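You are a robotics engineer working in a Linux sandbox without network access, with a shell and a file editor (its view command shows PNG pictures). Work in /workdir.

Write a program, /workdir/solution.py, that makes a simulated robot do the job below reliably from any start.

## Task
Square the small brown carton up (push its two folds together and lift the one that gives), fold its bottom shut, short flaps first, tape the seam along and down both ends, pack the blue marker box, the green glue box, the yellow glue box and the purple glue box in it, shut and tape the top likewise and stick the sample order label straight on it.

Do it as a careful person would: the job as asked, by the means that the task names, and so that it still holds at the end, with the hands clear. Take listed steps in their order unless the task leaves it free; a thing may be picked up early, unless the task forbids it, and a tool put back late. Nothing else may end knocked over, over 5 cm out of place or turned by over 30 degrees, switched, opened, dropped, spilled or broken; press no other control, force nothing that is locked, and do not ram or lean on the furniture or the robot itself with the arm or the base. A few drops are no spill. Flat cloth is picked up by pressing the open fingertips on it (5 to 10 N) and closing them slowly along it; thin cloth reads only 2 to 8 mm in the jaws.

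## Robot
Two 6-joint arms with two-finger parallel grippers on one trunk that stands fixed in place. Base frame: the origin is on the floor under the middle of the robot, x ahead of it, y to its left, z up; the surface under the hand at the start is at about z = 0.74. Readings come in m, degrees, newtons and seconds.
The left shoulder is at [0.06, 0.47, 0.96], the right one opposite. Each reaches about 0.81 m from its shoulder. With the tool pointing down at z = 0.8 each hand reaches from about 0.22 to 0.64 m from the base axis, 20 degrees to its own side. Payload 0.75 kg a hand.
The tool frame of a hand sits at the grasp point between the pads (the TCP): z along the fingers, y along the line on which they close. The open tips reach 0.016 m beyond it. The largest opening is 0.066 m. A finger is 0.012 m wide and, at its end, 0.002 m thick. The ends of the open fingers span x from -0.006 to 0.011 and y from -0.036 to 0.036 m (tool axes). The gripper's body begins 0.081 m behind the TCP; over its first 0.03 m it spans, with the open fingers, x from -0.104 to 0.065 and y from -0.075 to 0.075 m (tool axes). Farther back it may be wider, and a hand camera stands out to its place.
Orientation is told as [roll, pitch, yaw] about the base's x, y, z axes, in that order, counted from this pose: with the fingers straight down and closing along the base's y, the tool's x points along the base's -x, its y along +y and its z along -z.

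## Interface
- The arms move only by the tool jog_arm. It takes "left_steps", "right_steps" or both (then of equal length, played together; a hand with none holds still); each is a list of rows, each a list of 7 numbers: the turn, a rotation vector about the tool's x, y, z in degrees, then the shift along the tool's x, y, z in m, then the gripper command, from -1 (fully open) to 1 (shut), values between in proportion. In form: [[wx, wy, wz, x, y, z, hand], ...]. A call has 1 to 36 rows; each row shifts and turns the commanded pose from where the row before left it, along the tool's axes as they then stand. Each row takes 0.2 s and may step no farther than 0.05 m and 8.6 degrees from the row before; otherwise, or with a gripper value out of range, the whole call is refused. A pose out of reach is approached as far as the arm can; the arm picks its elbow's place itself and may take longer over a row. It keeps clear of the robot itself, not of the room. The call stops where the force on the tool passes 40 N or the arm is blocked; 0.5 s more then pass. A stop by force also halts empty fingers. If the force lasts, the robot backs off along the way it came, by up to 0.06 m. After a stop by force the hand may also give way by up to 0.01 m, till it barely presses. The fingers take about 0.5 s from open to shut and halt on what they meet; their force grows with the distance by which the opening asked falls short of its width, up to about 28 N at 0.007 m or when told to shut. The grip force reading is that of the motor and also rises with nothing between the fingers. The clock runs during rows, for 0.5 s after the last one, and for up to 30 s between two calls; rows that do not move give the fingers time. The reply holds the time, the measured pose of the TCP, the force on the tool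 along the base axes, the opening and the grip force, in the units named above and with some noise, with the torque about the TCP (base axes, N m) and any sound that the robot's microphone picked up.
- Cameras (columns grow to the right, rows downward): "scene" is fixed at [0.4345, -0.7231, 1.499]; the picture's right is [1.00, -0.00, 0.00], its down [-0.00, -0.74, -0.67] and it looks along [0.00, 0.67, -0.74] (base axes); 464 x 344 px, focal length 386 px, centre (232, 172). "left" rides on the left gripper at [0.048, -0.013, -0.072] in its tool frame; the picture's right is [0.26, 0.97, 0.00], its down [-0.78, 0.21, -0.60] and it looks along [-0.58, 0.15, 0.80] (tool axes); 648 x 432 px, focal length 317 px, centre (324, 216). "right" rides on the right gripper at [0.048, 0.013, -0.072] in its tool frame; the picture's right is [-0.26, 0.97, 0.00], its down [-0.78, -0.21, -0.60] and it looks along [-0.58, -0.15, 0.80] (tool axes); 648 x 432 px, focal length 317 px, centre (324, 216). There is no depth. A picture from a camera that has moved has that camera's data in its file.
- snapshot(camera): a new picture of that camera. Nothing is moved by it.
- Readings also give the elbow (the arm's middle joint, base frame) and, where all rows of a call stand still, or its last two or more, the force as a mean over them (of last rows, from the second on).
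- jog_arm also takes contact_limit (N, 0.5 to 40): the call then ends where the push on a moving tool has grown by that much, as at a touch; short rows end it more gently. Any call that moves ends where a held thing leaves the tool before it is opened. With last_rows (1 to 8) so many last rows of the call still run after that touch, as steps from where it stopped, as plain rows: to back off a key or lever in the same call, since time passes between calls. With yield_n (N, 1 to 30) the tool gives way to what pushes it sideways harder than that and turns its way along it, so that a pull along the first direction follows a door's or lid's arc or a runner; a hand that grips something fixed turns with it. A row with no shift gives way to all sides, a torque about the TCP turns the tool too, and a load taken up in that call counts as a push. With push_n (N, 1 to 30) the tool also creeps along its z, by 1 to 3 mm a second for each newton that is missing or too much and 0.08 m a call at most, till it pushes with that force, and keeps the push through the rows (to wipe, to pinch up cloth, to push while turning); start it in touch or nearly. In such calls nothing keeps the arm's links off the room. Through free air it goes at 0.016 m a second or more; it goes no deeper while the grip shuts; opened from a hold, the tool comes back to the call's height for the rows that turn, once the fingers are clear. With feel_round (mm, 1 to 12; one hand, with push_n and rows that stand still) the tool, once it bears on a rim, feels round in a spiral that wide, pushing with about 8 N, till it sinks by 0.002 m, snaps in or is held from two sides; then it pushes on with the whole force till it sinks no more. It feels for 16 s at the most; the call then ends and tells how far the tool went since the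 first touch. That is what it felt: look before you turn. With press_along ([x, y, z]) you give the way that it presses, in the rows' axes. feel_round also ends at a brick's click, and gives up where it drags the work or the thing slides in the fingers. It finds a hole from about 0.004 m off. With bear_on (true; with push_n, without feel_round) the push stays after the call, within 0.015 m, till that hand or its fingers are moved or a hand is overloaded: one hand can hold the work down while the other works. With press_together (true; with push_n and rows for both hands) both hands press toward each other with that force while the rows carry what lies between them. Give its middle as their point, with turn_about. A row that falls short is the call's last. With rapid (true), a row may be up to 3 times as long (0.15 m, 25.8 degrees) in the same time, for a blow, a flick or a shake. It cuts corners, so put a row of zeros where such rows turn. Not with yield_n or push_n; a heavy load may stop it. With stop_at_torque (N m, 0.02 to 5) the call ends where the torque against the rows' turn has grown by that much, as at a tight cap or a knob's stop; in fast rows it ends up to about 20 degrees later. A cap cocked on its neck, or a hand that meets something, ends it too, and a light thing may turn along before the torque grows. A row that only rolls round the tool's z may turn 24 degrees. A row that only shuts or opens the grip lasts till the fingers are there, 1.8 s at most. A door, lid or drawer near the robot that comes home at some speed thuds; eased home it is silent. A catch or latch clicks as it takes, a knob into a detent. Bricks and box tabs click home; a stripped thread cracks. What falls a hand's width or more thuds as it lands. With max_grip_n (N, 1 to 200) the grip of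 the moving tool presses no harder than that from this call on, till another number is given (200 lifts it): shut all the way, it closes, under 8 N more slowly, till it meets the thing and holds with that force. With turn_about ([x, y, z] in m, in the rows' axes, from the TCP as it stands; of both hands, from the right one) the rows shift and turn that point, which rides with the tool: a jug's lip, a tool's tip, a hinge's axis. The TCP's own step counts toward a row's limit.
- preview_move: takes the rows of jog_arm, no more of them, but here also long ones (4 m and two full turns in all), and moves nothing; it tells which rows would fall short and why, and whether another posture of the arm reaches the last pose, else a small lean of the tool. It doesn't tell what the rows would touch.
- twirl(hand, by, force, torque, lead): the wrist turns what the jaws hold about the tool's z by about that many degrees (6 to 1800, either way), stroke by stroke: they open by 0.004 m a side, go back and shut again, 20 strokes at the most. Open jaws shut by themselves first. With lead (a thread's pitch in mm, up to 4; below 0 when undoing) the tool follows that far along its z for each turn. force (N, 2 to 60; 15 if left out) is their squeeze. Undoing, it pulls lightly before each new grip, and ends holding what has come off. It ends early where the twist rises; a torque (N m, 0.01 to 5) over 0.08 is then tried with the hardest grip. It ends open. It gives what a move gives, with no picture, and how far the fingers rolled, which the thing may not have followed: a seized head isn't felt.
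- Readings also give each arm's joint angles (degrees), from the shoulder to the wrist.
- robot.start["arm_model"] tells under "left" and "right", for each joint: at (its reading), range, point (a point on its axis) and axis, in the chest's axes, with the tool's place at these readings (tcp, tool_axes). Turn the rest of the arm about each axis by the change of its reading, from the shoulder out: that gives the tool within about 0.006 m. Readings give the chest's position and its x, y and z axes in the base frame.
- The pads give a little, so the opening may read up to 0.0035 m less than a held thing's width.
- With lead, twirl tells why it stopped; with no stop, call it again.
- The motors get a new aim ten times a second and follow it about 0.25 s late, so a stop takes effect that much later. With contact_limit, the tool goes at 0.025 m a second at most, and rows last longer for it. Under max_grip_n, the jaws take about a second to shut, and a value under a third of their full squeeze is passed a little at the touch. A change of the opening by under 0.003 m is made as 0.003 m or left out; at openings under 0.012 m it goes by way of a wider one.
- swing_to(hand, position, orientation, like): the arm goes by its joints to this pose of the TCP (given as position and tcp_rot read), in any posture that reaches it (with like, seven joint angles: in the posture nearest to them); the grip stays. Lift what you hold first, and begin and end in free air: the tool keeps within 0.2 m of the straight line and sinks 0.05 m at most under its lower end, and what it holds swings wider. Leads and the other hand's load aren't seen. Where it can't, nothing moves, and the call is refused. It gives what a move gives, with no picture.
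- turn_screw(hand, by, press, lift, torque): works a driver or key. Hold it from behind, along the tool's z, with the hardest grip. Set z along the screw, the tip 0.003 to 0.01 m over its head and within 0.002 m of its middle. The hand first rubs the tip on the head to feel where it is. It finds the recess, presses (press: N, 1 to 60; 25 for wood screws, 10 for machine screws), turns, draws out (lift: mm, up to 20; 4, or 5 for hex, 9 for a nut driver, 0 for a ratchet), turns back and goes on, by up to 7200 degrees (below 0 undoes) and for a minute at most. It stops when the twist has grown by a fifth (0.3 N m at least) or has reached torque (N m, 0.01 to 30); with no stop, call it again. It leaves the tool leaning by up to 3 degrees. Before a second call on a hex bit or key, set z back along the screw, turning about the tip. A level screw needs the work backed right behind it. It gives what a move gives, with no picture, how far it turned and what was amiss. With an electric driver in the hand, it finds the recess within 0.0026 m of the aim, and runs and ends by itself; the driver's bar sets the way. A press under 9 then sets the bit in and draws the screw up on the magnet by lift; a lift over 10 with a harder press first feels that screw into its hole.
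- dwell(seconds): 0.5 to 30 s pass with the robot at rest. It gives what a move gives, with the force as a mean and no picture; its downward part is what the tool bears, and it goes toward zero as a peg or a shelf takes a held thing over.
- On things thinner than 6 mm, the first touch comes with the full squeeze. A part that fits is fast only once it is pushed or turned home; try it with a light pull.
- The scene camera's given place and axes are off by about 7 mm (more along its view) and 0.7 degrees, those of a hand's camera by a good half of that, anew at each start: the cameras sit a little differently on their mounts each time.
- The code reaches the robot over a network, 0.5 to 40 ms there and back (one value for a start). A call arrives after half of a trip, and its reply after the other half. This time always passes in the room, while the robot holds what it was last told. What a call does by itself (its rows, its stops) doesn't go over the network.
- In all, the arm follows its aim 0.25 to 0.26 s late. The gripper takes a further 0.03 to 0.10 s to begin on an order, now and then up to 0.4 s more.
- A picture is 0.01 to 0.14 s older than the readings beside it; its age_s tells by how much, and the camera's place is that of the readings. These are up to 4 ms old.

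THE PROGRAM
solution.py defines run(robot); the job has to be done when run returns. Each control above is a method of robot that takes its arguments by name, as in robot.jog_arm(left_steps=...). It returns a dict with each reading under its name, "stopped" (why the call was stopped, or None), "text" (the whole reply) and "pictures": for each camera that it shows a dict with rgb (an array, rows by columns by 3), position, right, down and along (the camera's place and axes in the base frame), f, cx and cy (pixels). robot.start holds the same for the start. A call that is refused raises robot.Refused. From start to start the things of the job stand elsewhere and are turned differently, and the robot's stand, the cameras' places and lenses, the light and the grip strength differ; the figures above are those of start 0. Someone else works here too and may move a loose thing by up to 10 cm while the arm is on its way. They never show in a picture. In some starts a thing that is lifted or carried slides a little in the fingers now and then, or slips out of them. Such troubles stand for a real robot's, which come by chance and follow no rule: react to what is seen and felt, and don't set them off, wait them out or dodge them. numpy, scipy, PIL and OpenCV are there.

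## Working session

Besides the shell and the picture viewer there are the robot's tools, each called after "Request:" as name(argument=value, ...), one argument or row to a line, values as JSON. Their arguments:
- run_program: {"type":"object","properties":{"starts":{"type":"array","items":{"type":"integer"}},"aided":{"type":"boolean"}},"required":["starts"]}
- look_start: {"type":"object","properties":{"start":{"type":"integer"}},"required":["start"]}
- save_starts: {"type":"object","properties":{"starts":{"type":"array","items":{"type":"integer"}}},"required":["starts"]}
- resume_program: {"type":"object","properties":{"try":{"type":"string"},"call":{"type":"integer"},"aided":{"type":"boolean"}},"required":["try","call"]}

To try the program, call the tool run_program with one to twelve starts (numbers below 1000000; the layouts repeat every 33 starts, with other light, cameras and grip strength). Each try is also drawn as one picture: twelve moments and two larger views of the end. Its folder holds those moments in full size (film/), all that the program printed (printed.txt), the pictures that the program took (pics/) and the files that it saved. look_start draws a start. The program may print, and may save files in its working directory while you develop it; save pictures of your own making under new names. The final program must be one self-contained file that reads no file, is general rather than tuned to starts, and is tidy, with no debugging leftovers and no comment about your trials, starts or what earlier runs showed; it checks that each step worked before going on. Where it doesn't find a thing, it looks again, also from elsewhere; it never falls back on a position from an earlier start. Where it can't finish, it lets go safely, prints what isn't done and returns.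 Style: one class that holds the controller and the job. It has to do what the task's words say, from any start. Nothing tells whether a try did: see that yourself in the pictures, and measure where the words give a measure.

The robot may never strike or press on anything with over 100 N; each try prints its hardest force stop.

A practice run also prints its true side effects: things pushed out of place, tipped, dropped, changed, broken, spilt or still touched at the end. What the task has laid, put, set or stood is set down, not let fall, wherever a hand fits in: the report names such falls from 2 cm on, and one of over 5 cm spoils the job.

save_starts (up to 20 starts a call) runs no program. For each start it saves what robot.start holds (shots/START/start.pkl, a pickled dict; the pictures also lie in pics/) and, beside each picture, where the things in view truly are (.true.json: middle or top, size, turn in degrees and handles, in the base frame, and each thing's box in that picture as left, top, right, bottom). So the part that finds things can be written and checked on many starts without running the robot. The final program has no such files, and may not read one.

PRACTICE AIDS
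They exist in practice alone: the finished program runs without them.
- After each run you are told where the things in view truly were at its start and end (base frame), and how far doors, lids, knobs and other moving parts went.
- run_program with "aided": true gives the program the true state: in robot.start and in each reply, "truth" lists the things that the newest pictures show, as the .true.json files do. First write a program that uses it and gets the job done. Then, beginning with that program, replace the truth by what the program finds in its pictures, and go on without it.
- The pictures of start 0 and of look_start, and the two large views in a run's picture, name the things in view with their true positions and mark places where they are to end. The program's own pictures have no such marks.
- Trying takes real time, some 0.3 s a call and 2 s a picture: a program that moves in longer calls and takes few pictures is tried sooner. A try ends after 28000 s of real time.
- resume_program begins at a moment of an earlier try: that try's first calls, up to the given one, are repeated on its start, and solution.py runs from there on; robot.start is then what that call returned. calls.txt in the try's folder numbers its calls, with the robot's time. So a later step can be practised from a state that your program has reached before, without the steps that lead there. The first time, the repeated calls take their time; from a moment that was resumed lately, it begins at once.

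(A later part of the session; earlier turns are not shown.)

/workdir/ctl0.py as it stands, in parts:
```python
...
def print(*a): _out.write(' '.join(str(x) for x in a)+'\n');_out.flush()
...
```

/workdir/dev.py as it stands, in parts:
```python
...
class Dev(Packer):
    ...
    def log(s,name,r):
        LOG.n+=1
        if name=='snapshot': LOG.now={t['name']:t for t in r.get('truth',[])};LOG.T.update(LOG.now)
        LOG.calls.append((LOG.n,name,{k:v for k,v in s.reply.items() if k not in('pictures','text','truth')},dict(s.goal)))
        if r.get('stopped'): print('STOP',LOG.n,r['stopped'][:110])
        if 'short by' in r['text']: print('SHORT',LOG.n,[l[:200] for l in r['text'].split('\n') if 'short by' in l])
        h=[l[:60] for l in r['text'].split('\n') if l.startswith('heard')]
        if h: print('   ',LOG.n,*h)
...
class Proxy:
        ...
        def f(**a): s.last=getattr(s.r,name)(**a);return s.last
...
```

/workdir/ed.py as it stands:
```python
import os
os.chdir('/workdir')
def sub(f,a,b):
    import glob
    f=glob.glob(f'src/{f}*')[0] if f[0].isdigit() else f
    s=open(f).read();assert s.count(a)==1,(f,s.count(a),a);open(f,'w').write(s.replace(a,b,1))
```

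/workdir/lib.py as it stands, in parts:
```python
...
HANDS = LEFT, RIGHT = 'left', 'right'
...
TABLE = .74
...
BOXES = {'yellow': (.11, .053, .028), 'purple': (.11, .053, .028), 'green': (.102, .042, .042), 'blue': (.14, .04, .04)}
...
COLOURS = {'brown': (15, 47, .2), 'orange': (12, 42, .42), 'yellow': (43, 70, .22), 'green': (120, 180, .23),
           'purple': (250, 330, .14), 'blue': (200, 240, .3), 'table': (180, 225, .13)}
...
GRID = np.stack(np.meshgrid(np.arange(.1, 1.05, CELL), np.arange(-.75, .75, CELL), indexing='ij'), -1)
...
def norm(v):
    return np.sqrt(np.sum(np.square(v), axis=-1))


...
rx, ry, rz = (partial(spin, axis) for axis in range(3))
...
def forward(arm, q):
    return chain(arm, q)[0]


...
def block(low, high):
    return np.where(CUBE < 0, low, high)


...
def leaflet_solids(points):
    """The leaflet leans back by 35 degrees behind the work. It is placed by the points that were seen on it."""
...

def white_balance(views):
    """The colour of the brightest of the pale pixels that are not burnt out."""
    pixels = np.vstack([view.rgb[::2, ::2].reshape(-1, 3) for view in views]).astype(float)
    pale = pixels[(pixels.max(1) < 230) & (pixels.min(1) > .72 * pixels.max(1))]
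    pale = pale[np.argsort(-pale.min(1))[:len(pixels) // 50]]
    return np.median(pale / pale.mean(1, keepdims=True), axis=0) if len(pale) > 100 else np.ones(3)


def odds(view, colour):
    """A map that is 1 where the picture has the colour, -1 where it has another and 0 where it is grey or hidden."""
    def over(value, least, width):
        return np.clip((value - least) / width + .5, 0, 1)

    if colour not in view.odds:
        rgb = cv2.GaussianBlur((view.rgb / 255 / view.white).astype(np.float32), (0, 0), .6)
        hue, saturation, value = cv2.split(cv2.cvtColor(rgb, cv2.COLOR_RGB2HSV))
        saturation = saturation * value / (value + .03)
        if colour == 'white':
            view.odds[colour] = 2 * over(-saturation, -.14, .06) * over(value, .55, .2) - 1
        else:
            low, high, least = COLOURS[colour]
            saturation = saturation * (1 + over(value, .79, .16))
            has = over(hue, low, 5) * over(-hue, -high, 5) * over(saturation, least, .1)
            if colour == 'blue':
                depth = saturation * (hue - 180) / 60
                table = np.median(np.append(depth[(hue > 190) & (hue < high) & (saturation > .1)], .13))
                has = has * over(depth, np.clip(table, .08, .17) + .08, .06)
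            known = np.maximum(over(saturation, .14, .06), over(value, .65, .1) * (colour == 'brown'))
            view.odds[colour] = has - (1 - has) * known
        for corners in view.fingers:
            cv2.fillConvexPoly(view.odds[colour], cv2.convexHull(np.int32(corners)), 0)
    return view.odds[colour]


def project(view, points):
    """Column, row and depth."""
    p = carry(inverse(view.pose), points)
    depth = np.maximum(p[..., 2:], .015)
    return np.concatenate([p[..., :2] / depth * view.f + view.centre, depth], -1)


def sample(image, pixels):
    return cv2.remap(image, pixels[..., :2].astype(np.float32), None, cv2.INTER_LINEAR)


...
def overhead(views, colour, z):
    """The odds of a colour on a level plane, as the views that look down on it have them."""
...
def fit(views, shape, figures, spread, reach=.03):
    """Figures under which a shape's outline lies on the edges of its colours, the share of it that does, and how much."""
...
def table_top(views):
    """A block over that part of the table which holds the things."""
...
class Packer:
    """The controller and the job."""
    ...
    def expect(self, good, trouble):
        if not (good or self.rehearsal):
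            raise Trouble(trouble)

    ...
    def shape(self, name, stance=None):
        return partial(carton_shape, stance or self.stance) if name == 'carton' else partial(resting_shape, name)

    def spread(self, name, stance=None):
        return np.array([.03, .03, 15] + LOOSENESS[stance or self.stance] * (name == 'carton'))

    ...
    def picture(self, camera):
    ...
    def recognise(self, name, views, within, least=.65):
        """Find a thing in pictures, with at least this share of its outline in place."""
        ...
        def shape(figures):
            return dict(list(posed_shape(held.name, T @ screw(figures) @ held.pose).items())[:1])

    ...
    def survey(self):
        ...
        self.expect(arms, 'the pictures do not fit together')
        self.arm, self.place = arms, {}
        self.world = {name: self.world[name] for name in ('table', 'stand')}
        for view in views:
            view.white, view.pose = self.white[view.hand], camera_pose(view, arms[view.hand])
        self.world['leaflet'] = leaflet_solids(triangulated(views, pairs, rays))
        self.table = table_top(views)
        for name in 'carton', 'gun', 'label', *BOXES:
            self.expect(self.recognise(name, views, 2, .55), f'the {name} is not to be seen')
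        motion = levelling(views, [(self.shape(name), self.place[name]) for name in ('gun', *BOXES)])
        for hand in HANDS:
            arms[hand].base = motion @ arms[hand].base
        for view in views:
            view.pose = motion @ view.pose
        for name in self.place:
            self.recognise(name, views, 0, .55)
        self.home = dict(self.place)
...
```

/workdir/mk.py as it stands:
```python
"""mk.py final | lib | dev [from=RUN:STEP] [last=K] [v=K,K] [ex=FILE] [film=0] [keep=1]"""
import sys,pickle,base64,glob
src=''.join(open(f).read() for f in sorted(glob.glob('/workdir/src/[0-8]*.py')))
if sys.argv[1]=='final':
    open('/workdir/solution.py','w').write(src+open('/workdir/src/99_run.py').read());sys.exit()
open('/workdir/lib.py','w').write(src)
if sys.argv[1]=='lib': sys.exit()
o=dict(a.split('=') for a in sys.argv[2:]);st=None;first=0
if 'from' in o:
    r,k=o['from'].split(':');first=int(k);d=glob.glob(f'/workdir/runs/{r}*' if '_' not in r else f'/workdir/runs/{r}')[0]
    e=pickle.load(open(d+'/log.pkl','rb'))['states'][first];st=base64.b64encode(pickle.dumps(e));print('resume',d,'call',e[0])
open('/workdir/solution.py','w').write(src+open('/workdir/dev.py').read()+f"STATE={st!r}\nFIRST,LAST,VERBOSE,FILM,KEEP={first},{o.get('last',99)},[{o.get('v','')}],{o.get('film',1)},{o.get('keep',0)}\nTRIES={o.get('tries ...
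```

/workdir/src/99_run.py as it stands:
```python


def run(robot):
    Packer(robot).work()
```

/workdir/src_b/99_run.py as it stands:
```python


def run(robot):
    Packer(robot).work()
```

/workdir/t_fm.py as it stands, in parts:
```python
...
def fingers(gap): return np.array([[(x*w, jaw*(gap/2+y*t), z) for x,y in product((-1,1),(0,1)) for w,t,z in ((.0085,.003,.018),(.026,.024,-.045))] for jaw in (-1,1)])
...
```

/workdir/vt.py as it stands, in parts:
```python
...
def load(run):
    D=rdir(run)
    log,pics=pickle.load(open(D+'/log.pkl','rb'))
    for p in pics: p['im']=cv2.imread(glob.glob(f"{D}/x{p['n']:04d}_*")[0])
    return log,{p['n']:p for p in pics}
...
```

```bash
cd /workdir && python3 - <<'EOF'
from ed import *
sub('08','''def white_balance(views):
    """The colour of the brightest of the pale pixels that are not burnt out."""
    pixels = np.vstack([view.rgb[::2, ::2].reshape(-1, 3) for view in views]).astype(float)
    pale = pixels[(pixels.max(1) < 230) & (pixels.min(1) > .72 * pixels.max(1))]
    pale = pale[np.argsort(-pale.min(1))[:len(pixels) // 50]]
    return np.median(pale / pale.mean(1, keepdims=True), axis=0) if len(pale) > 100 else np.ones(3)
''','''def white_balance(views):
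    """A camera's colour cast, going by the brightest of the pale pixels that are not burnt out, and by its own grey fingers."""
    pixels = np.vstack([view.rgb[::2, ::2].reshape(-1, 3) for view in views]).astype(float)
    pale = pixels[(pixels.max(1) < 230) & (pixels.min(1) > .72 * pixels.max(1))]
    pale = pale[np.argsort(-pale.min(1))[:len(pixels) // 50]]
    white = np.median(pale / pale.mean(1, keepdims=True), axis=0) if len(pale) > 100 else np.ones(3)
    grey = np.vstack([view.rgb[cv2.erode(finger_mask(view), np.ones((31, 31))) > 0] for view in views])
    if len(grey):
        grey = grey[grey.max(1) < 130].mean(0)
        white = white ** .35 * (grey / grey.mean()) ** .55
    return white


def finger_mask(view):
    mask = np.zeros(view.rgb.shape[:2], np.uint8)
    for corners in view.fingers:
        cv2.fillConvexPoly(mask, cv2.convexHull(np.int32(corners)), 1)
    return mask
''')
sub('08','''            view.odds[colour] = has - (1 - has) * known
        for corners in view.fingers:
            cv2.fillConvexPoly(view.odds[colour], cv2.convexHull(np.int32(corners)), 0)
''','''            view.odds[colour] = has - (1 - has) * known
        view.odds[colour][finger_mask(view) > 0] = 0
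''')
EOF
python3 mk.py lib; cat > t_wb5.py <<'EOF'
import pickle,glob,json,colorsys
from lib import *
np.set_printoptions(precision=3,suppress=True,linewidth=200)
ch=lambda c:np.log(c[[0,2]]/c[1]);R={}
for d in glob.glob('shots/*'):
    S=pickle.load(open(d+'/start.pkl','rb'));c=Packer(SimpleNamespace(start=S));c.call=lambda *a,**k:S;o={}
    T={t['name']:t for k in('scene','left','right') for t in (lambda j:j if isinstance(j,list) else [x for x in j.values() if isinstance(x,list)][0])(json.load(open(f'{d}/pics/000_{k}.true.json')))}
    for h in HANDS:
        v=c.picture(h);g=v.rgb[cv2.erode(finger_mask(v),np.ones((31,31)))>0];o[h]=g[g.max(1)<130].mean(0)
    v=c.picture('scene');o['w']=white_balance([v]);t=T.get('small brown carton')
    if t is None: continue
    P=np.array(t['centre'])+np.mgrid[-.08:.2:.01,-.1:.1:.01,.01:.011].T.reshape(-1,3)@rz(t['yaw']).T
    px=sample(v.rgb,project(v,P)[None])[0].astype(float);px=px[(px[:,0]>px[:,2]*1.15)&(px[:,0]>90)];o['c']=np.median(px,0);R[int(d[6:])]=o
K=sorted(R);F=np.array([[ch(R[k][h]) for h in HANDS] for k in K]);print(len(K),'finger chroma pct',np.percentile(F.reshape(-1,2),[0,5,50,95,100],axis=0).T)
w=F[...,0]-F[...,1];g=F[...,0]+F[...,1];b=np.array([[R[k][h].mean() for h in HANDS] for k in K])
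for nm,x in dict(warm=w.max(1),cold=-w.min(1),magenta=g.max(1),green=-g.min(1),bright=b.max(1),dark=-b.min(1)).items(): print(nm,[(K[i],round(float(x[i]),2)) for i in np.argsort(-x)[:5]])
E=np.array([ch(R[k]['c'])-ch(R[k]['w']) for k in K]);m=np.median(E,0);print('scene carton/white',m,E.std(0),'raw',np.array([ch(R[k]['c']) for k in K]).std(0))
for i in np.argsort(-np.abs(E-m).sum(1))[:6]: print(K[i],E[i]-m,R[K[i]]['c'],R[K[i]]['w'])
EOF
python3 t_wb5.py
```

```text
91 finger chroma pct [[-0.121 -0.068  0.001  0.076  0.181]
 [-0.168 -0.123 -0.046  0.017  0.041]]
warm [(415, 0.31), (539, 0.27), (514, 0.25), (529, 0.24), (568, 0.24)]
cold [(574, 0.16), (0, 0.11), (549, 0.1), (22, 0.09), (17, 0.09)]
magenta [(415, 0.05), (0, 0.04), (8, 0.03), (507, 0.02), (535, 0.02)]
green [(26, 0.13), (24, 0.13), (2, 0.12), (540, 0.12), (501, 0.11)]
bright [(516, 73.89), (536, 69.77), (545, 67.45), (512, 67.45), (541, 66.7)]
dark [(546, -34.8), (31, -39.66), (14, -40.45), (529, -41.99), (519, -42.55)]
scene carton/white [ 0.182 -0.294] [0.026 0.025] raw [0.037 0.037]
528 [-0.064  0.073] [199.5 172.  129.5] [1.041 1.01  0.949]
17 [-0.063  0.06 ] [175. 159. 125.] [0.986 1.009 1.003]
501 [-0.04   0.071] [179. 153. 112.] [1.041 1.024 0.937]
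516 [-0.055  0.041] [205. 174. 128.] [1.043 1.005 0.952]
8 [-0.031  0.058] [187. 158. 127.] [1.006 0.988 1.006]
523 [-0.04  0.04] [202. 170. 129.] [1.028 0.997 0.975]
```

```bash
cd /workdir && cat > t_wb6.py <<'EOF'
import pickle,glob,sys,lib
from lib import *
from multiprocessing import Pool
def old(views):
    return white_balance([SimpleNamespace(rgb=v.rgb,fingers=[]) for v in views])
def one(f):
    D,place,T,pts=pickle.load(open(f,'rb'));V=[SimpleNamespace(**d) for d in D]
    for v in V: v.rgb=cv2.imdecode(v.rgb,1)
    out=[]
    for wb in old,white_balance:
        W={h:wb([v for v in V if v.hand==h]) for h in HANDS}
        for v in V: v.white,v.odds=W[v.hand],{}
        c=Packer.__new__(Packer);c.stance='flat';c.place={};c.world={'table': [block([-1, -2, 0], [2, 2, TABLE])], 'stand': [block([-1, -.65, 0], [.182, .65, .838])],'leaflet':leaflet_solids(pts)}
        c.table=table_top(V);o=[]
        for n in 'carton','gun','label',*BOXES:
            ok=c.recognise(n,V,2,.55)
            if ok: F=fit(V,c.shape(n),c.place[n],c.spread(n),.006);o.append((F.share,F.count))
            else: o.append((0,0))
        out.append(o)
    return f[8:-4],np.array(out),c.table[0,0]
if __name__=='__main__':
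    R=Pool(2).map(one,sorted(glob.glob('/tmp/sv/*.pkl')),1);A=np.array([r[1] for r in R]);np.set_printoptions(precision=2,suppress=True,linewidth=200)
    for k,n in enumerate(('old','new')):
        print(n,'share mean',A[:,k,:,0].mean(0),'min',np.sort(A[:,k,:,0],0)[:2].ravel(),'\n    count mean',A[:,k,:,1].mean(0).round(),'min',np.sort(A[:,k,:,1],0)[:2].ravel())
    for r in R:
        if '415' in r[0] or '363' in r[0]: print(r[0],r[1][...,0],r[1][...,1],r[2])
EOF
time OMP_NUM_THREADS=1 python3 t_wb6.py
```

```text
old share mean [0.97 0.83 0.97 0.78 0.93 0.88 0.91] min [0.87 0.66 0.78 0.54 0.72 0.   0.72 0.9  0.76 0.92 0.64 0.8  0.81 0.76] 
    count mean [2310.  637.  421.  350.  241.  307.  535.] min [1247.  391.  260.  128.  104.    0.  196. 1578.  430.  295.  155.  123.  149.  206.]
new share mean [0.97 0.84 0.97 0.76 0.95 0.91 0.91] min [0.86 0.77 0.87 0.57 0.77 0.67 0.76 0.9  0.77 0.91 0.63 0.81 0.83 0.85] 
    count mean [2366.  644.  423.  355.  260.  316.  553.] min [1669.  427.  276.  127.  134.  135.  205. 1747.  486.  295.  146.  134.  141.  243.]
143_start363 [[0.99 0.77 0.97 0.64 0.86 0.81 0.89]
 [0.99 0.87 0.97 0.71 0.88 0.67 0.9 ]] [[1578.  391.  348.  275.  268.  228.  559.]
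 [1821.  491.  361.  417.  361.  247.  659.]] 0.15500000000000005
147_start415 [[0.87 0.66 0.78 0.54 0.72 0.   0.72]
 [0.9  0.77 0.87 0.68 0.92 0.86 0.85]] [[1247.  544.  260.  255.  104.    0.  196.]
 [2357.  569.  276.  317.  306.  135.  369.]] 0.3300000000000002
real	1m51.910s
user	3m25.404s
sys	0m5.522s
```

```bash
cd /workdir && cat > t_wb7.py <<'EOF'
import pickle,glob,sys,lib
from lib import *
def get(f):
    D,place,T,pts=pickle.load(open(f,'rb'));V=[SimpleNamespace(**d) for d in D]
    for v in V: v.rgb=cv2.imdecode(v.rgb,1)
    W={h:white_balance([v for v in V if v.hand==h]) for h in HANDS}
    for v in V: v.white,v.odds=W[v.hand],{}
    return V,place
if __name__=='__main__':
    R=[];H={'top':[],'side':[],'card':[]}
    for f in sorted(glob.glob('/tmp/sv/*.pkl')):
        V,place=get(f);sh=partial(resting_shape,'yellow');F=fit(V,sh,place['yellow'][:3],np.array([.03,.03,15]),.01)
        crops=[]
        for v in V:
            p=project(v,np.r_[F.figures[:2],.755]);g=fit([v],sh,F.figures,np.array([.03,.03,15])/100,.005)
            if g.count+g.wrong>25 and 50<p[0]<598 and 40<p[1]<392:
                x,y=np.int32(p[:2]);o=odds(v,'yellow')[y-40:y+40,x-50:x+50]
                crops.append((g.wrong,np.vstack([v.rgb[y-40:y+40,x-50:x+50,::-1],np.dstack([np.uint8(o*127+127)]*3)])))
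        R.append((F.share,f,[c for _,c in sorted(crops,key=lambda c:-c[0])][:3]))
    R.sort(key=lambda r:r[0]);print([(round(r[0],2),r[1][17:-4]) for r in R])
    im=np.hstack([c for r in R[:3] for c in r[2][:2]]);cv2.imwrite('v/a.png',cv2.resize(im,None,fx=2,fy=2,interpolation=cv2.INTER_NEAREST))
EOF
OMP_NUM_THREADS=1 python3 t_wb7.py
```

```text
[(np.float64(0.57), '370'), (np.float64(0.63), '409'), (np.float64(0.67), '418'), (np.float64(0.68), '371'), (np.float64(0.69), '415'), (np.float64(0.69), '369'), (np.float64(0.71), '363'), (np.float64(0.71), '417'), (np.float64(0.73), '373'), (np.float64(0.74), '364'), (np.float64(0.74), '416'), (np.float64(0.76), '367'), (np.float64(0.78), '423'), (np.float64(0.81), '421'), (np.float64(0.82), '413'), (np.float64(0.82), '420'), (np.float64(0.83), '374'), (np.float64(0.83), '419'), (np.float64(0.83), '414'), (np.float64(0.84), '375'), (np.float64(0.85), '412'), (np.float64(0.85), '422'), (np.float64(0.85), '365')]
```

View /workdir/v/a.png

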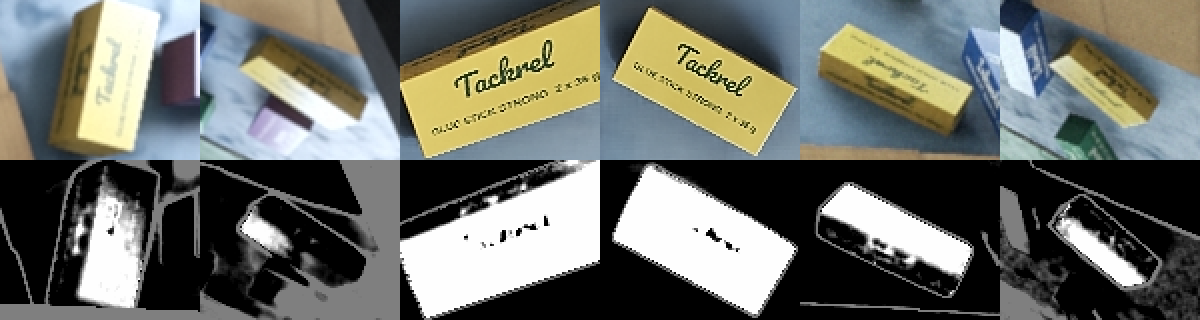

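```bash
cd /workdir && python3 - <<'EOF'
from ed import *
sub('08','''            low, high, least = COLOURS[colour]
''','''            low, high, least = COLOURS[colour]
            if colour == 'yellow':
                low = low - KY * np.maximum(0, saturation - SY)
''')
EOF
python3 mk.py lib; cat > t_wb8.py <<'EOF'
from t_wb7 import *
from multiprocessing import Pool
P=[(0,.5),(20,.45),(30,.45),(40,.5),(30,.4),(45,.45)]
def one(f):
    V,place=get(f);sh=partial(resting_shape,'yellow');o=[];T=pickle.load(open(f,'rb'))[2]
    for lib.KY,lib.SY in P:
        for v in V: v.odds={}
        F=fit(V,sh,place['yellow'][:3],np.array([.03,.03,15]),.01)
        m=overhead(V,'yellow',.75);far=norm(GRID-F.figures[:2])>.1
        g=overhead(V,'yellow',.77)[norm(GRID-place['gun'][:2])<.15].max() if 'gun' in place else -1
        o.append((F.share,F.count,(m[far]>0).sum(),g))
    return o
A=np.array(Pool(2).map(one,sorted(glob.glob('/tmp/sv/*.pkl')),1))
for k,p in enumerate(P): print(p,'share',A[:,k,0].mean().round(2),A[:,k,0].min().round(2),'count',A[:,k,1].mean().round(),A[:,k,1].min(),'false cells',A[:,k,2].mean().round(),A[:,k,2].max(),'gun',A[:,k,3].max().round(2))
EOF
OMP_NUM_THREADS=1 python3 t_wb8.py
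```

```text
(0, 0.5) share 0.76 0.57 count 355.0 127.0 false cells 113.0 414.0 gun 0.13
(20, 0.45) share 0.84 0.64 count 368.0 139.0 false cells 117.0 425.0 gun 0.13
(30, 0.45) share 0.88 0.68 count 384.0 142.0 false cells 118.0 428.0 gun 0.13
(40, 0.5) share 0.84 0.66 count 371.0 138.0 false cells 117.0 426.0 gun 0.13
(30, 0.4) share 0.91 0.74 count 417.0 151.0 false cells 120.0 433.0 gun 0.23
(45, 0.45) share 0.9 0.73 count 412.0 149.0 false cells 119.0 429.0 gun 0.67
```

```bash
cd /workdir && python3 - <<'EOF'
from ed import *
sub('08','''                low = low - KY * np.maximum(0, saturation - SY)
''','''                low = low - 30 * np.maximum(0, saturation - .4)  # Its shaded sides look ochre, but stronger than card.
''')
EOF
python3 mk.py lib
python3 - <<'EOF'
import pickle,numpy as np,sys
sys.path.insert(0,'/workdir')
from lib import *
np.set_printoptions(precision=3,suppress=True,linewidth=200)
L=pickle.load(open('/workdir/runs/147_start418/log.pkl','rb'))
st=pickle.loads(L['states'][7][1]);print('home',st['home']['gun'],'table',st['table'].min(0),st['table'].max(0))
for n,name,r,g in L['calls']:
    if 222<=n<=237: 
        T=forward(st['arm'][RIGHT],np.delete(r['right_joint angles'],2)) if 0 else None
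        print(n,name,r['time'],r['right_position'],r['right_tcp_rot'],r['right_finger_gap'],r['right_grasp_force'],r['right_ft_force'])
EOF
sed -n '41,330p' src/10_motion.py
```

```text
home [ 0.4   -0.39  10.966] table [ 0.135 -0.58   0.   ] [0.8   0.675 1.   ]
222 snapshot 451.0 [0.0873, 0.0473, 1.0189] [-74.2, -14.0, 105.1] 0.022 32.7 [-5.8, 2.7, -0.7]
223 jog_arm 452.7 [0.0847, 0.0484, 0.9935] [-76.0, -12.9, 105.4] 0.022 32.7 [-4.8, 2.6, -1.2]
224 jog_arm 454.3 [0.0698, 0.0536, 1.0144] [-70.4, -15.9, 105.1] 0.022 32.2 [-0.2, -0.2, -7.1]
225 jog_arm 460.2 [0.095, -0.0196, 1.1558] [-40.8, -30.7, 92.8] 0.0217 33.0 [-1.2, 7.3, -1.7]
226 jog_arm 461.5 [0.095, -0.0199, 1.1557] [-40.8, -30.7, 92.8] 0.0217 33.1 [-2.1, 7.1, -1.8]
227 jog_arm 464.6 [0.3285, -0.1369, 1.1576] [-33.6, -26.6, 57.3] 0.0217 33.2 [1.4, 6.0, -2.2]
228 jog_arm 468.1 [0.3867, -0.3947, 1.1397] [3.5, -14.7, -0.1] 0.0217 33.0 [5.0, 1.4, -0.7]
229 jog_arm 471.3 [0.3862, -0.3949, 1.1395] [3.5, -14.7, -0.1] 0.0217 33.1 [4.9, 2.1, -2.7]
230 snapshot 471.3 [0.3862, -0.3949, 1.1395] [3.5, -14.7, -0.1] 0.0217 33.1 [4.9, 2.1, -2.7]
231 snapshot 471.3 [0.3862, -0.3949, 1.1395] [3.5, -14.7, -0.1] 0.0217 33.1 [4.9, 2.1, -2.7]
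232 snapshot 471.3 [0.3862, -0.3949, 1.1395] [3.5, -14.7, -0.1] 0.0217 33.1 [4.9, 2.1, -2.7]
233 jog_arm 473.6 [0.3857, -0.3957, 1.1394] [3.5, -14.6, -0.1] 0.0217 33.0 [3.9, 1.2, -3.0]
234 jog_arm 475.8 [0.4056, -0.4499, 1.1023] [-16.6, -15.7, 8.1] 0.0 17.4 [0.3, -0.9, 0.1]
235 jog_arm 477.5 [0.4056, -0.4499, 1.1024] [-16.6, -15.8, 8.1] 0.0 17.2 [-0.2, 0.1, 0.1]
236 jog_arm 478.8 [0.4057, -0.4499, 1.1025] [-16.6, -15.8, 8.1] 0.0 17.2 [0.4, 0.1, -0.5]
237 jog_arm 480.3 [0.4057, -0.4499, 1.1025] [-16.6, -15.8, 8.1] 0.0 17.6 [0.1, 0.6, 0.0]
    # ---- Readings and motion

    def call(self, name, **arguments):
        """Call the robot. If it refuses or stops, go on from where the arms have got to."""
        if self.rehearsal:
            return None
        try:
            reply = getattr(self.robot, name)(**arguments)
        except self.robot.Refused as refusal:
            reply = {'text': '', 'stopped': str(refusal)}
        self.heard += ''.join(line for line in reply['text'].splitlines() if line.startswith('heard'))
        if 'left_position' in reply:
            self.reply = reply
        if reply['stopped'] or 'would meet' in reply['text']:
            self.adopt(*HANDS)
            raise Trouble(reply['stopped'] or 'the robot is in its own way')
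        return reply

    def expect(self, good, trouble):
        if not (good or self.rehearsal):
            raise Trouble(trouble)

    def require(self, test, trouble):
        """A condition that is only tested in a rehearsal."""
        if self.rehearsal and not test():
            raise Trouble(trouble)

    def listen(self, sound, trouble):
        """Expect a sound since the last time."""
        heard, self.heard = self.heard, ''
        self.expect(sound in heard, trouble)

    def read(self, hand):
        R = Rotation.from_euler('xyz', self.reply[hand + '_tcp_rot'], degrees=True).as_matrix() @ TOOL_DOWN
        return pose(self.reply[hand + '_position'], R)

    def joints(self, hand):
        return np.delete(self.reply[hand + '_joint angles'], 2)

    def target(self, hand):
        return forward(self.arm[hand], self.goal[hand])

    def tool(self, hand):
        """Where the tool truly is."""
        if self.rehearsal:
            return self.target(hand)
        q = self.joints(hand)
        return forward(self.arm[hand], q) @ inverse(forward(self.nominal[hand], q)) @ self.read(hand)

    def opening(self, hand):
        return self.reply[hand + '_finger_gap']

    def command(self, hand):
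        """The pose to ask for so that the arm gets to its goal despite friction, sag and load, and pushes as it should."""
        T, axes, origins = chain(self.arm[hand], self.goal[hand])
        held = self.held[hand] or EMPTY
        own, load, pushing = (np.sum(axes * np.cross(point - origins, force), axis=1) for point, force in (
            (origins[3] + .08 * T[:3, 2], 9.81 * Z), (carry(T, held.points.mean(0)), 9.81 * held.mass * Z),
            (carry(T, held.tip), self.push[hand])))
        q = self.goal[hand] + FRICTION * self.lead[hand] + self.trim[hand]
        return forward(self.nominal[hand], np.clip(q + SAG * own + GIVE * (load + pushing), JOINT_MIN + .1, JOINT_MAX - .1))

    def play(self, paths, hold=1, gaps=None, pushes=None, **options):
        """Follow lists of joint angles, one for each row, while the openings and the pushes go over to new ones."""
        if self.rehearsal:
            return self.imagine(paths, gaps or {})
        count = max(len(p) for p in paths.values()) + hold
        gaps = {h: (self.gap[h], (gaps or {}).get(h, self.gap[h])) for h in paths}
        pushes = {h: (self.push[h], (pushes or {}).get(h, self.push[h])) for h in paths}
        for first in range(0, count, 36):
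            steps = {}
            for hand, path in paths.items():
                rows = steps[hand + '_steps'] = []
                for k in range(first, min(first + 36, count)):
                    q = path[min(k, len(path) - 1)]
                    step, self.goal[hand] = q - self.goal[hand], q
                    share = min(1, (k + 1) / len(path))
                    self.gap[hand], self.push[hand] = (a + share * (b - a) for a, b in (gaps[hand], pushes[hand]))
                    self.lead[hand] = np.clip(self.lead[hand] + step / .06, -1, 1)
                    self.trim[hand] = self.trim[hand] * np.exp(-np.abs(step).max() / 15)
                    aim = self.command(hand)
                    far, turn = apart(self.aim[hand], aim)
                    aim = blend(self.aim[hand], aim, 1 / max(1, far / .0495, turn / 8.5))
                    row, self.aim[hand] = inverse(self.aim[hand]) @ aim, aim
                    shut = float(np.clip(1 - 2 * self.gap[hand] / OPEN, -1, 1))
                    rows.append([*rotvec(row[:3, :3]).tolist(), *row[:3, 3].tolist(), shut])
            self.call('jog_arm', **steps, **options)
        return None

    def adopt(self, *hands):
        for hand in hands:
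            self.goal[hand], self.lead[hand], self.trim[hand] = self.joints(hand), np.zeros(6), np.zeros(6)
            self.push[hand], self.adrift[hand] = np.zeros(3), True
            self.aim[hand] = self.command(hand)

    def move(self, *marks, speed=.12, turn=30., **options):
        """Take the tools along straight lines through marks, each of which has a pose for one hand or both."""
        poses = {h: [self.target(h)] for h in HANDS if any(h in mark for mark in marks)}
        for mark in marks:
            legs = {h: (way[-1], mark.get(h, way[-1])) for h, way in poses.items()}
            seconds = max(max(far / speed, angle / turn) for far, angle in (apart(*leg) for leg in legs.values()))
            rows = int(seconds / .2 - 1e-6) + 1
            for hand, way in poses.items():
                way += [blend(*legs[hand], (k + 1) / rows) for k in range(rows)]
        paths = {}
        for hand, way in poses.items():
            path = min(postures(self.arm[hand], np.array(way)), key=lambda q: np.abs(q[0] - self.goal[hand]).sum())
            if leeway(path[1:]).min() < 0 or np.abs(np.diff(path, axis=0)).max() > 30:
                raise Trouble(f'the {hand} arm cannot follow its way')
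            paths[hand] = path[1:]
        self.play(paths, **options)

    def probe(self, mark):
        """A slow move that should touch nothing, and stops if it does."""
        self.move(mark, speed=.025, contact_limit=min(16 + 4 * self.tries, 28))

    def shift(self, steps, **options):
        self.move({h: shifted(self.target(h), step) for h, step in steps.items()}, **options)

    def sweep(self, ends):
        """Take the arms to these postures by their joints. Where the wrist bends over to its other side, they pause while it is straight."""
        paths = {h: [self.goal[h]] for h in ends}
        for hand, end in ends.items():
            path, start, stops = paths[hand], self.goal[hand], [end]
            if start[4] * end[4] < 0:
                stops = [start + (end - start) * start[4] / (start - end)[4]] * 5 + stops
            for stop in stops:
                marks = forward(self.arm[hand], np.linspace(path[-1], stop, 9))
                far, angle = np.max([apart(a, b) for a, b in zip(marks, marks[1:])], axis=0) * 8
                rows = int(max(far / .04, angle / 7.5, np.abs(stop - path[-1]).max() / 9) * (1.5 if self.held[hand] else 1)) + 1
                path += list(np.linspace(path[-1], stop, rows + 1)[1:])
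        self.play({h: path[1:] for h, path in paths.items()})

    def settle(self, *hands, tolerance=.0015):
        """In free air, take out what is left between the goal and the arm."""
        for _ in range(3):
            off = [h for h in hands if apart(self.tool(h), self.target(h))[0] > tolerance]
            if not off:
                return
            for hand in off:
                q = nearest_posture(self.arm[hand], self.tool(hand), self.goal[hand])
                error = self.goal[hand] - (self.joints(hand) if q is None or abs(q[4]) < 15 else q)
                wrong = np.abs(error) > tolerance * np.array([45, 45, 60, 100, 100, 200])
                behind = np.sign(error) == np.sign(self.lead[hand])
                self.trim[hand] = self.trim[hand] + wrong * error * np.where(behind, 1, .5)
                self.lead[hand] = np.where(wrong, np.sign(error), self.lead[hand])
            self.play({h: [self.goal[h]] for h in off})

    def anchor(self, hand):
        """In free air, swing to the goal, which makes the robot's commanded pose known again."""
        aim = self.command(hand)
        angles = Rotation.from_matrix(aim[:3, :3] @ TOOL_DOWN).as_euler('xyz', degrees=True)
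        like = np.insert(self.goal[hand], 2, 0)
        self.call('swing_to', hand=hand, position=aim[:3, 3].tolist(), orientation=angles.tolist(), like=like.tolist())
        self.aim[hand], self.adrift[hand] = aim, False

    def grip(self, gaps, force=200):
        self.play({h: [self.goal[h]] for h in gaps}, hold=5, gaps=gaps, **{'max_grip_n': force} if force else {})

    def press(self, pushes):
        self.play({h: [self.goal[h]] * 4 for h in pushes}, pushes=pushes)

    def follow(self, hand, way):
        """Where a pushing hand has sunk in, go after it so that the push keeps up. Returns by how much."""
        total = 0
        for _ in range(2):
            more = min((self.tool(hand) - self.target(hand))[:3, 3] @ way - .004, .016 - total)
            if more > .002:
                self.shift({hand: more * way}, speed=.02)
                total += more
        return total
```

```bash
cd /workdir && cat src/20_plan.py
```

```text
    # ---- Planning

    def body(self, hand, q):
        held = self.held[hand] or EMPTY
        return spheres(self.arm[hand], q, max(self.gap[hand], held.width), held.points)

    def solids(self, skip=()):
        return [solid for name, solids in self.world.items() if name not in skip for solid in solids]

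    def nearness(self, name, skip):
        """How far a thing stays from the others."""
        return distance(np.vstack([beads(part) for part in self.world[name]]), self.solids([name, *skip])).min()

    def clearance(self, hand, q, skip=()):
        """How far the arm stays from itself and from the things in the room."""
        centres, radii = self.body(hand, q)
        own = between((centres[..., :-11, :], radii[:-11]), (centres[..., -8:, :], radii[-8:]))
        mounts = between((centres[..., :-8, :], radii[:-8]), MOUNTS)
        return np.min([(distance(centres, self.solids(skip)) - radii).min(-1), own, mounts], 0)

    def spacing(self, q):
        """How far the two arms stay from the distance at which the robot would stop them."""
        return between(*(self.body(h, q[h]) for h in HANDS)) - .015

    def strength(self, hand, q):
        """How much of the shoulder's torque is left over, as a share of it."""
        T, axes, origins = chain(self.arm[hand], q)
        levers = np.stack([origins[..., 2, :], origins[..., 3, :], T[..., :3, 3]], -2) - origins[..., :1, :]
        weights = 9.81 * (ARM_MASSES + (self.held[hand] or EMPTY).mass * Z)
        return 1 - np.abs(np.sum(np.cross(weights @ levers, Z) * axes[..., 1, :], -1)) / SHOULDER_TORQUE

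    def imagine(self, paths, gaps):
        """Go through a motion in thought, and object if it comes too near to a joint's end or to anything."""
        count = max(len(path) for path in paths.values())
        q = {h: np.array(paths.get(h, [self.goal[h]])) for h in HANDS}
        q = {h: path[np.minimum(np.arange(count), len(path) - 1)] for h, path in q.items()}
        self.gap.update(gaps)
        for hand in paths:
            spare = leeway(q[hand]) - 2, np.abs(q[hand][:, 4]) - 8, 50 * self.strength(hand, q[hand])
            if np.min(spare) < 2 * self.wary:
                raise Trouble(f'the {hand} arm would come to its limits')
            if self.clearance(hand, q[hand], (*self.touching, *['table'] * bool(self.wary))).min() < .001 + .005 * self.wary:
                raise Trouble(f'the {hand} arm would touch something')
            self.goal[hand] = q[hand][-1]
        if self.spacing(q).min() < 0:
            raise Trouble('the arms would meet')

    def feasible(self, action, *variant):
        """Whether an action gets through its rehearsal."""
        state = vars(self)
        self.__dict__ = {key: value.copy() if isinstance(value, dict) else value for key, value in state.items()}
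        self.rehearsal = True
        try:
            action(*variant)
            return True
        except Trouble:
            return False
        finally:
            self.__dict__ = state

    def perform(self, action, variants=((),), hands=HANDS, touching=()):
        """Do the first feasible variant of an action, with the wrists either way round. What has failed twice comes last."""
        before, name = (self.flip, self.touching), getattr(action, 'func', action).__name__
        variants = sorted(enumerate(variants), key=lambda pair: self.failures[name, pair[0]] // 2)
        try:
            for (k, variant), flips in product(variants, product((0, 1), repeat=len(hands))):
                self.flip, self.touching = {**before[0], **dict(zip(hands, flips))}, touching
                if self.feasible(action, *variant):
                    self.doubtful = self.doubtful | set(touching)
                    self.failures[name, k] += 1
                    action(*variant)
                    self.failures[name, k] -= 1
                    return
            raise Trouble('the arms cannot get at it')
        finally:
            self.flip, self.touching = before

    def reach(self, mark):
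        """Bring the tools to these poses through free air."""
        ends = {h: postures(self.arm[h], T)[self.flip[h]] for h, T in mark.items()}
        if min(leeway(q) for q in ends.values()) < 0:
            raise Trouble('the place is out of reach')
        self.travel(ends)

    def park(self, *hands):
        self.travel({h: REST for h in hands})

    def route(self, hand, end, scatter):
        """Joint angles that lead to a posture past everything and the other arm, or None."""
        def room(q):
            return np.min([self.clearance(hand, q), self.spacing({**self.goal, hand: q}), .02 + self.strength(hand, q) / 3], 0)

        def free(a, b):
            q = np.linspace(a, b, int(np.abs(b - a).max() / 2) + 2)
            return (room(q) > np.minimum(.025, (at_ends + norm(q[:, None] - ends) / 2000).min(1) - .003)).all()

        arm, ends = self.arm[hand], np.array([self.goal[hand], end])
        at_ends = room(ends)
        if free(*ends):
            return [end]
        lifted = [nearest_posture(arm, shifted(T, far * way), q) for q, T in zip(ends, forward(arm, ends))
                  for far in (.04, .08, .14, .2) for way in (Z, -T[:3, 2], unit(Z - X + SIDE[hand] * Y))]
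        share = np.clip(self.random.uniform(-.3, 1.3, (400, 1)), 0, 1)
        spread = scatter * self.random.normal(size=(400, 6)) * self.random.random((400, 1)) * [35, 25, 25, 40, 30, 40]
        nodes = np.clip(ends[0] + share * (ends[1] - ends[0]) + spread, JOINT_MIN + 4, JOINT_MAX - 4)
        nodes = np.vstack([nodes, REST] + [q for q in lifted if q is not None])
        nodes = np.vstack([ends, nodes[(room(nodes) > .03) & (leeway(nodes) > 3) & (np.abs(nodes[:, 4]) > 14)]])
        cost = norm((nodes[:, None] - nodes) * [1.5, 1.5, 1.2, .7, .7, .5]) ** 1.1 + 15
        for _ in range(600):
            after = csgraph.dijkstra(cost, indices=1, return_predecessors=True)[1]
            path = [0]
            while path[-1] >= 0:
                path.append(after[path[-1]])
            if path[-2] != 1:
                break
            legs = sorted(zip(path, path[1:-1]), key=min)
            blocked = next(((a, b) for a, b in legs if not free(nodes[a], nodes[b])), None)
            if not blocked:
                return list(nodes[path[1:-1]])
            cost[blocked] = cost[blocked[::-1]] = 0
        return None

    def travel(self, ends):
        """Bring one arm or both to these postures through free air. An arm that is in the way goes to rest first."""
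        if self.rehearsal:
            return self.imagine({h: [q] for h, q in ends.items()}, {})
        for _ in range(6):
            todo = [(h, q) for h, q in ends.items() if np.abs(self.goal[h] - q).max() > .01]
            if not todo:
                return None
            aside = [(OTHER[h], REST) for h, _ in todo if np.abs(self.goal[OTHER[h]] - REST).max() > .01]
            ways = ((h, self.route(h, q, scatter)) for scatter in (1, 2, .5, 1.5) for h, q in todo + aside
                    if self.spacing({**self.goal, h: q}) > -.005)
            hand, way = next((found for found in ways if found[1]), (None, None))
            if not way:
                break
            for q in way:
                self.sweep({hand: q})
                if np.abs(self.joints(hand) - q).max() > 20:
                    self.adopt(hand)
                    break
            if self.adrift[hand] or apart(self.tool(hand), self.target(hand))[0] > .007:
                self.anchor(hand)
        raise Trouble('there is no free way for the arms')
```

```bash
cd /workdir && python3 - <<'EOF'
from ed import *
sub('30',"self.expect(self.recognise(name, views, 2, .55), f'the {name} is not to be seen')","self.expect(self.recognise(name, views, 2, .55 - .02 * self.tries), f'the {name} is not to be seen')")
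EOF
python3 mk.py dev tries=8
```

```text
(no output)
```

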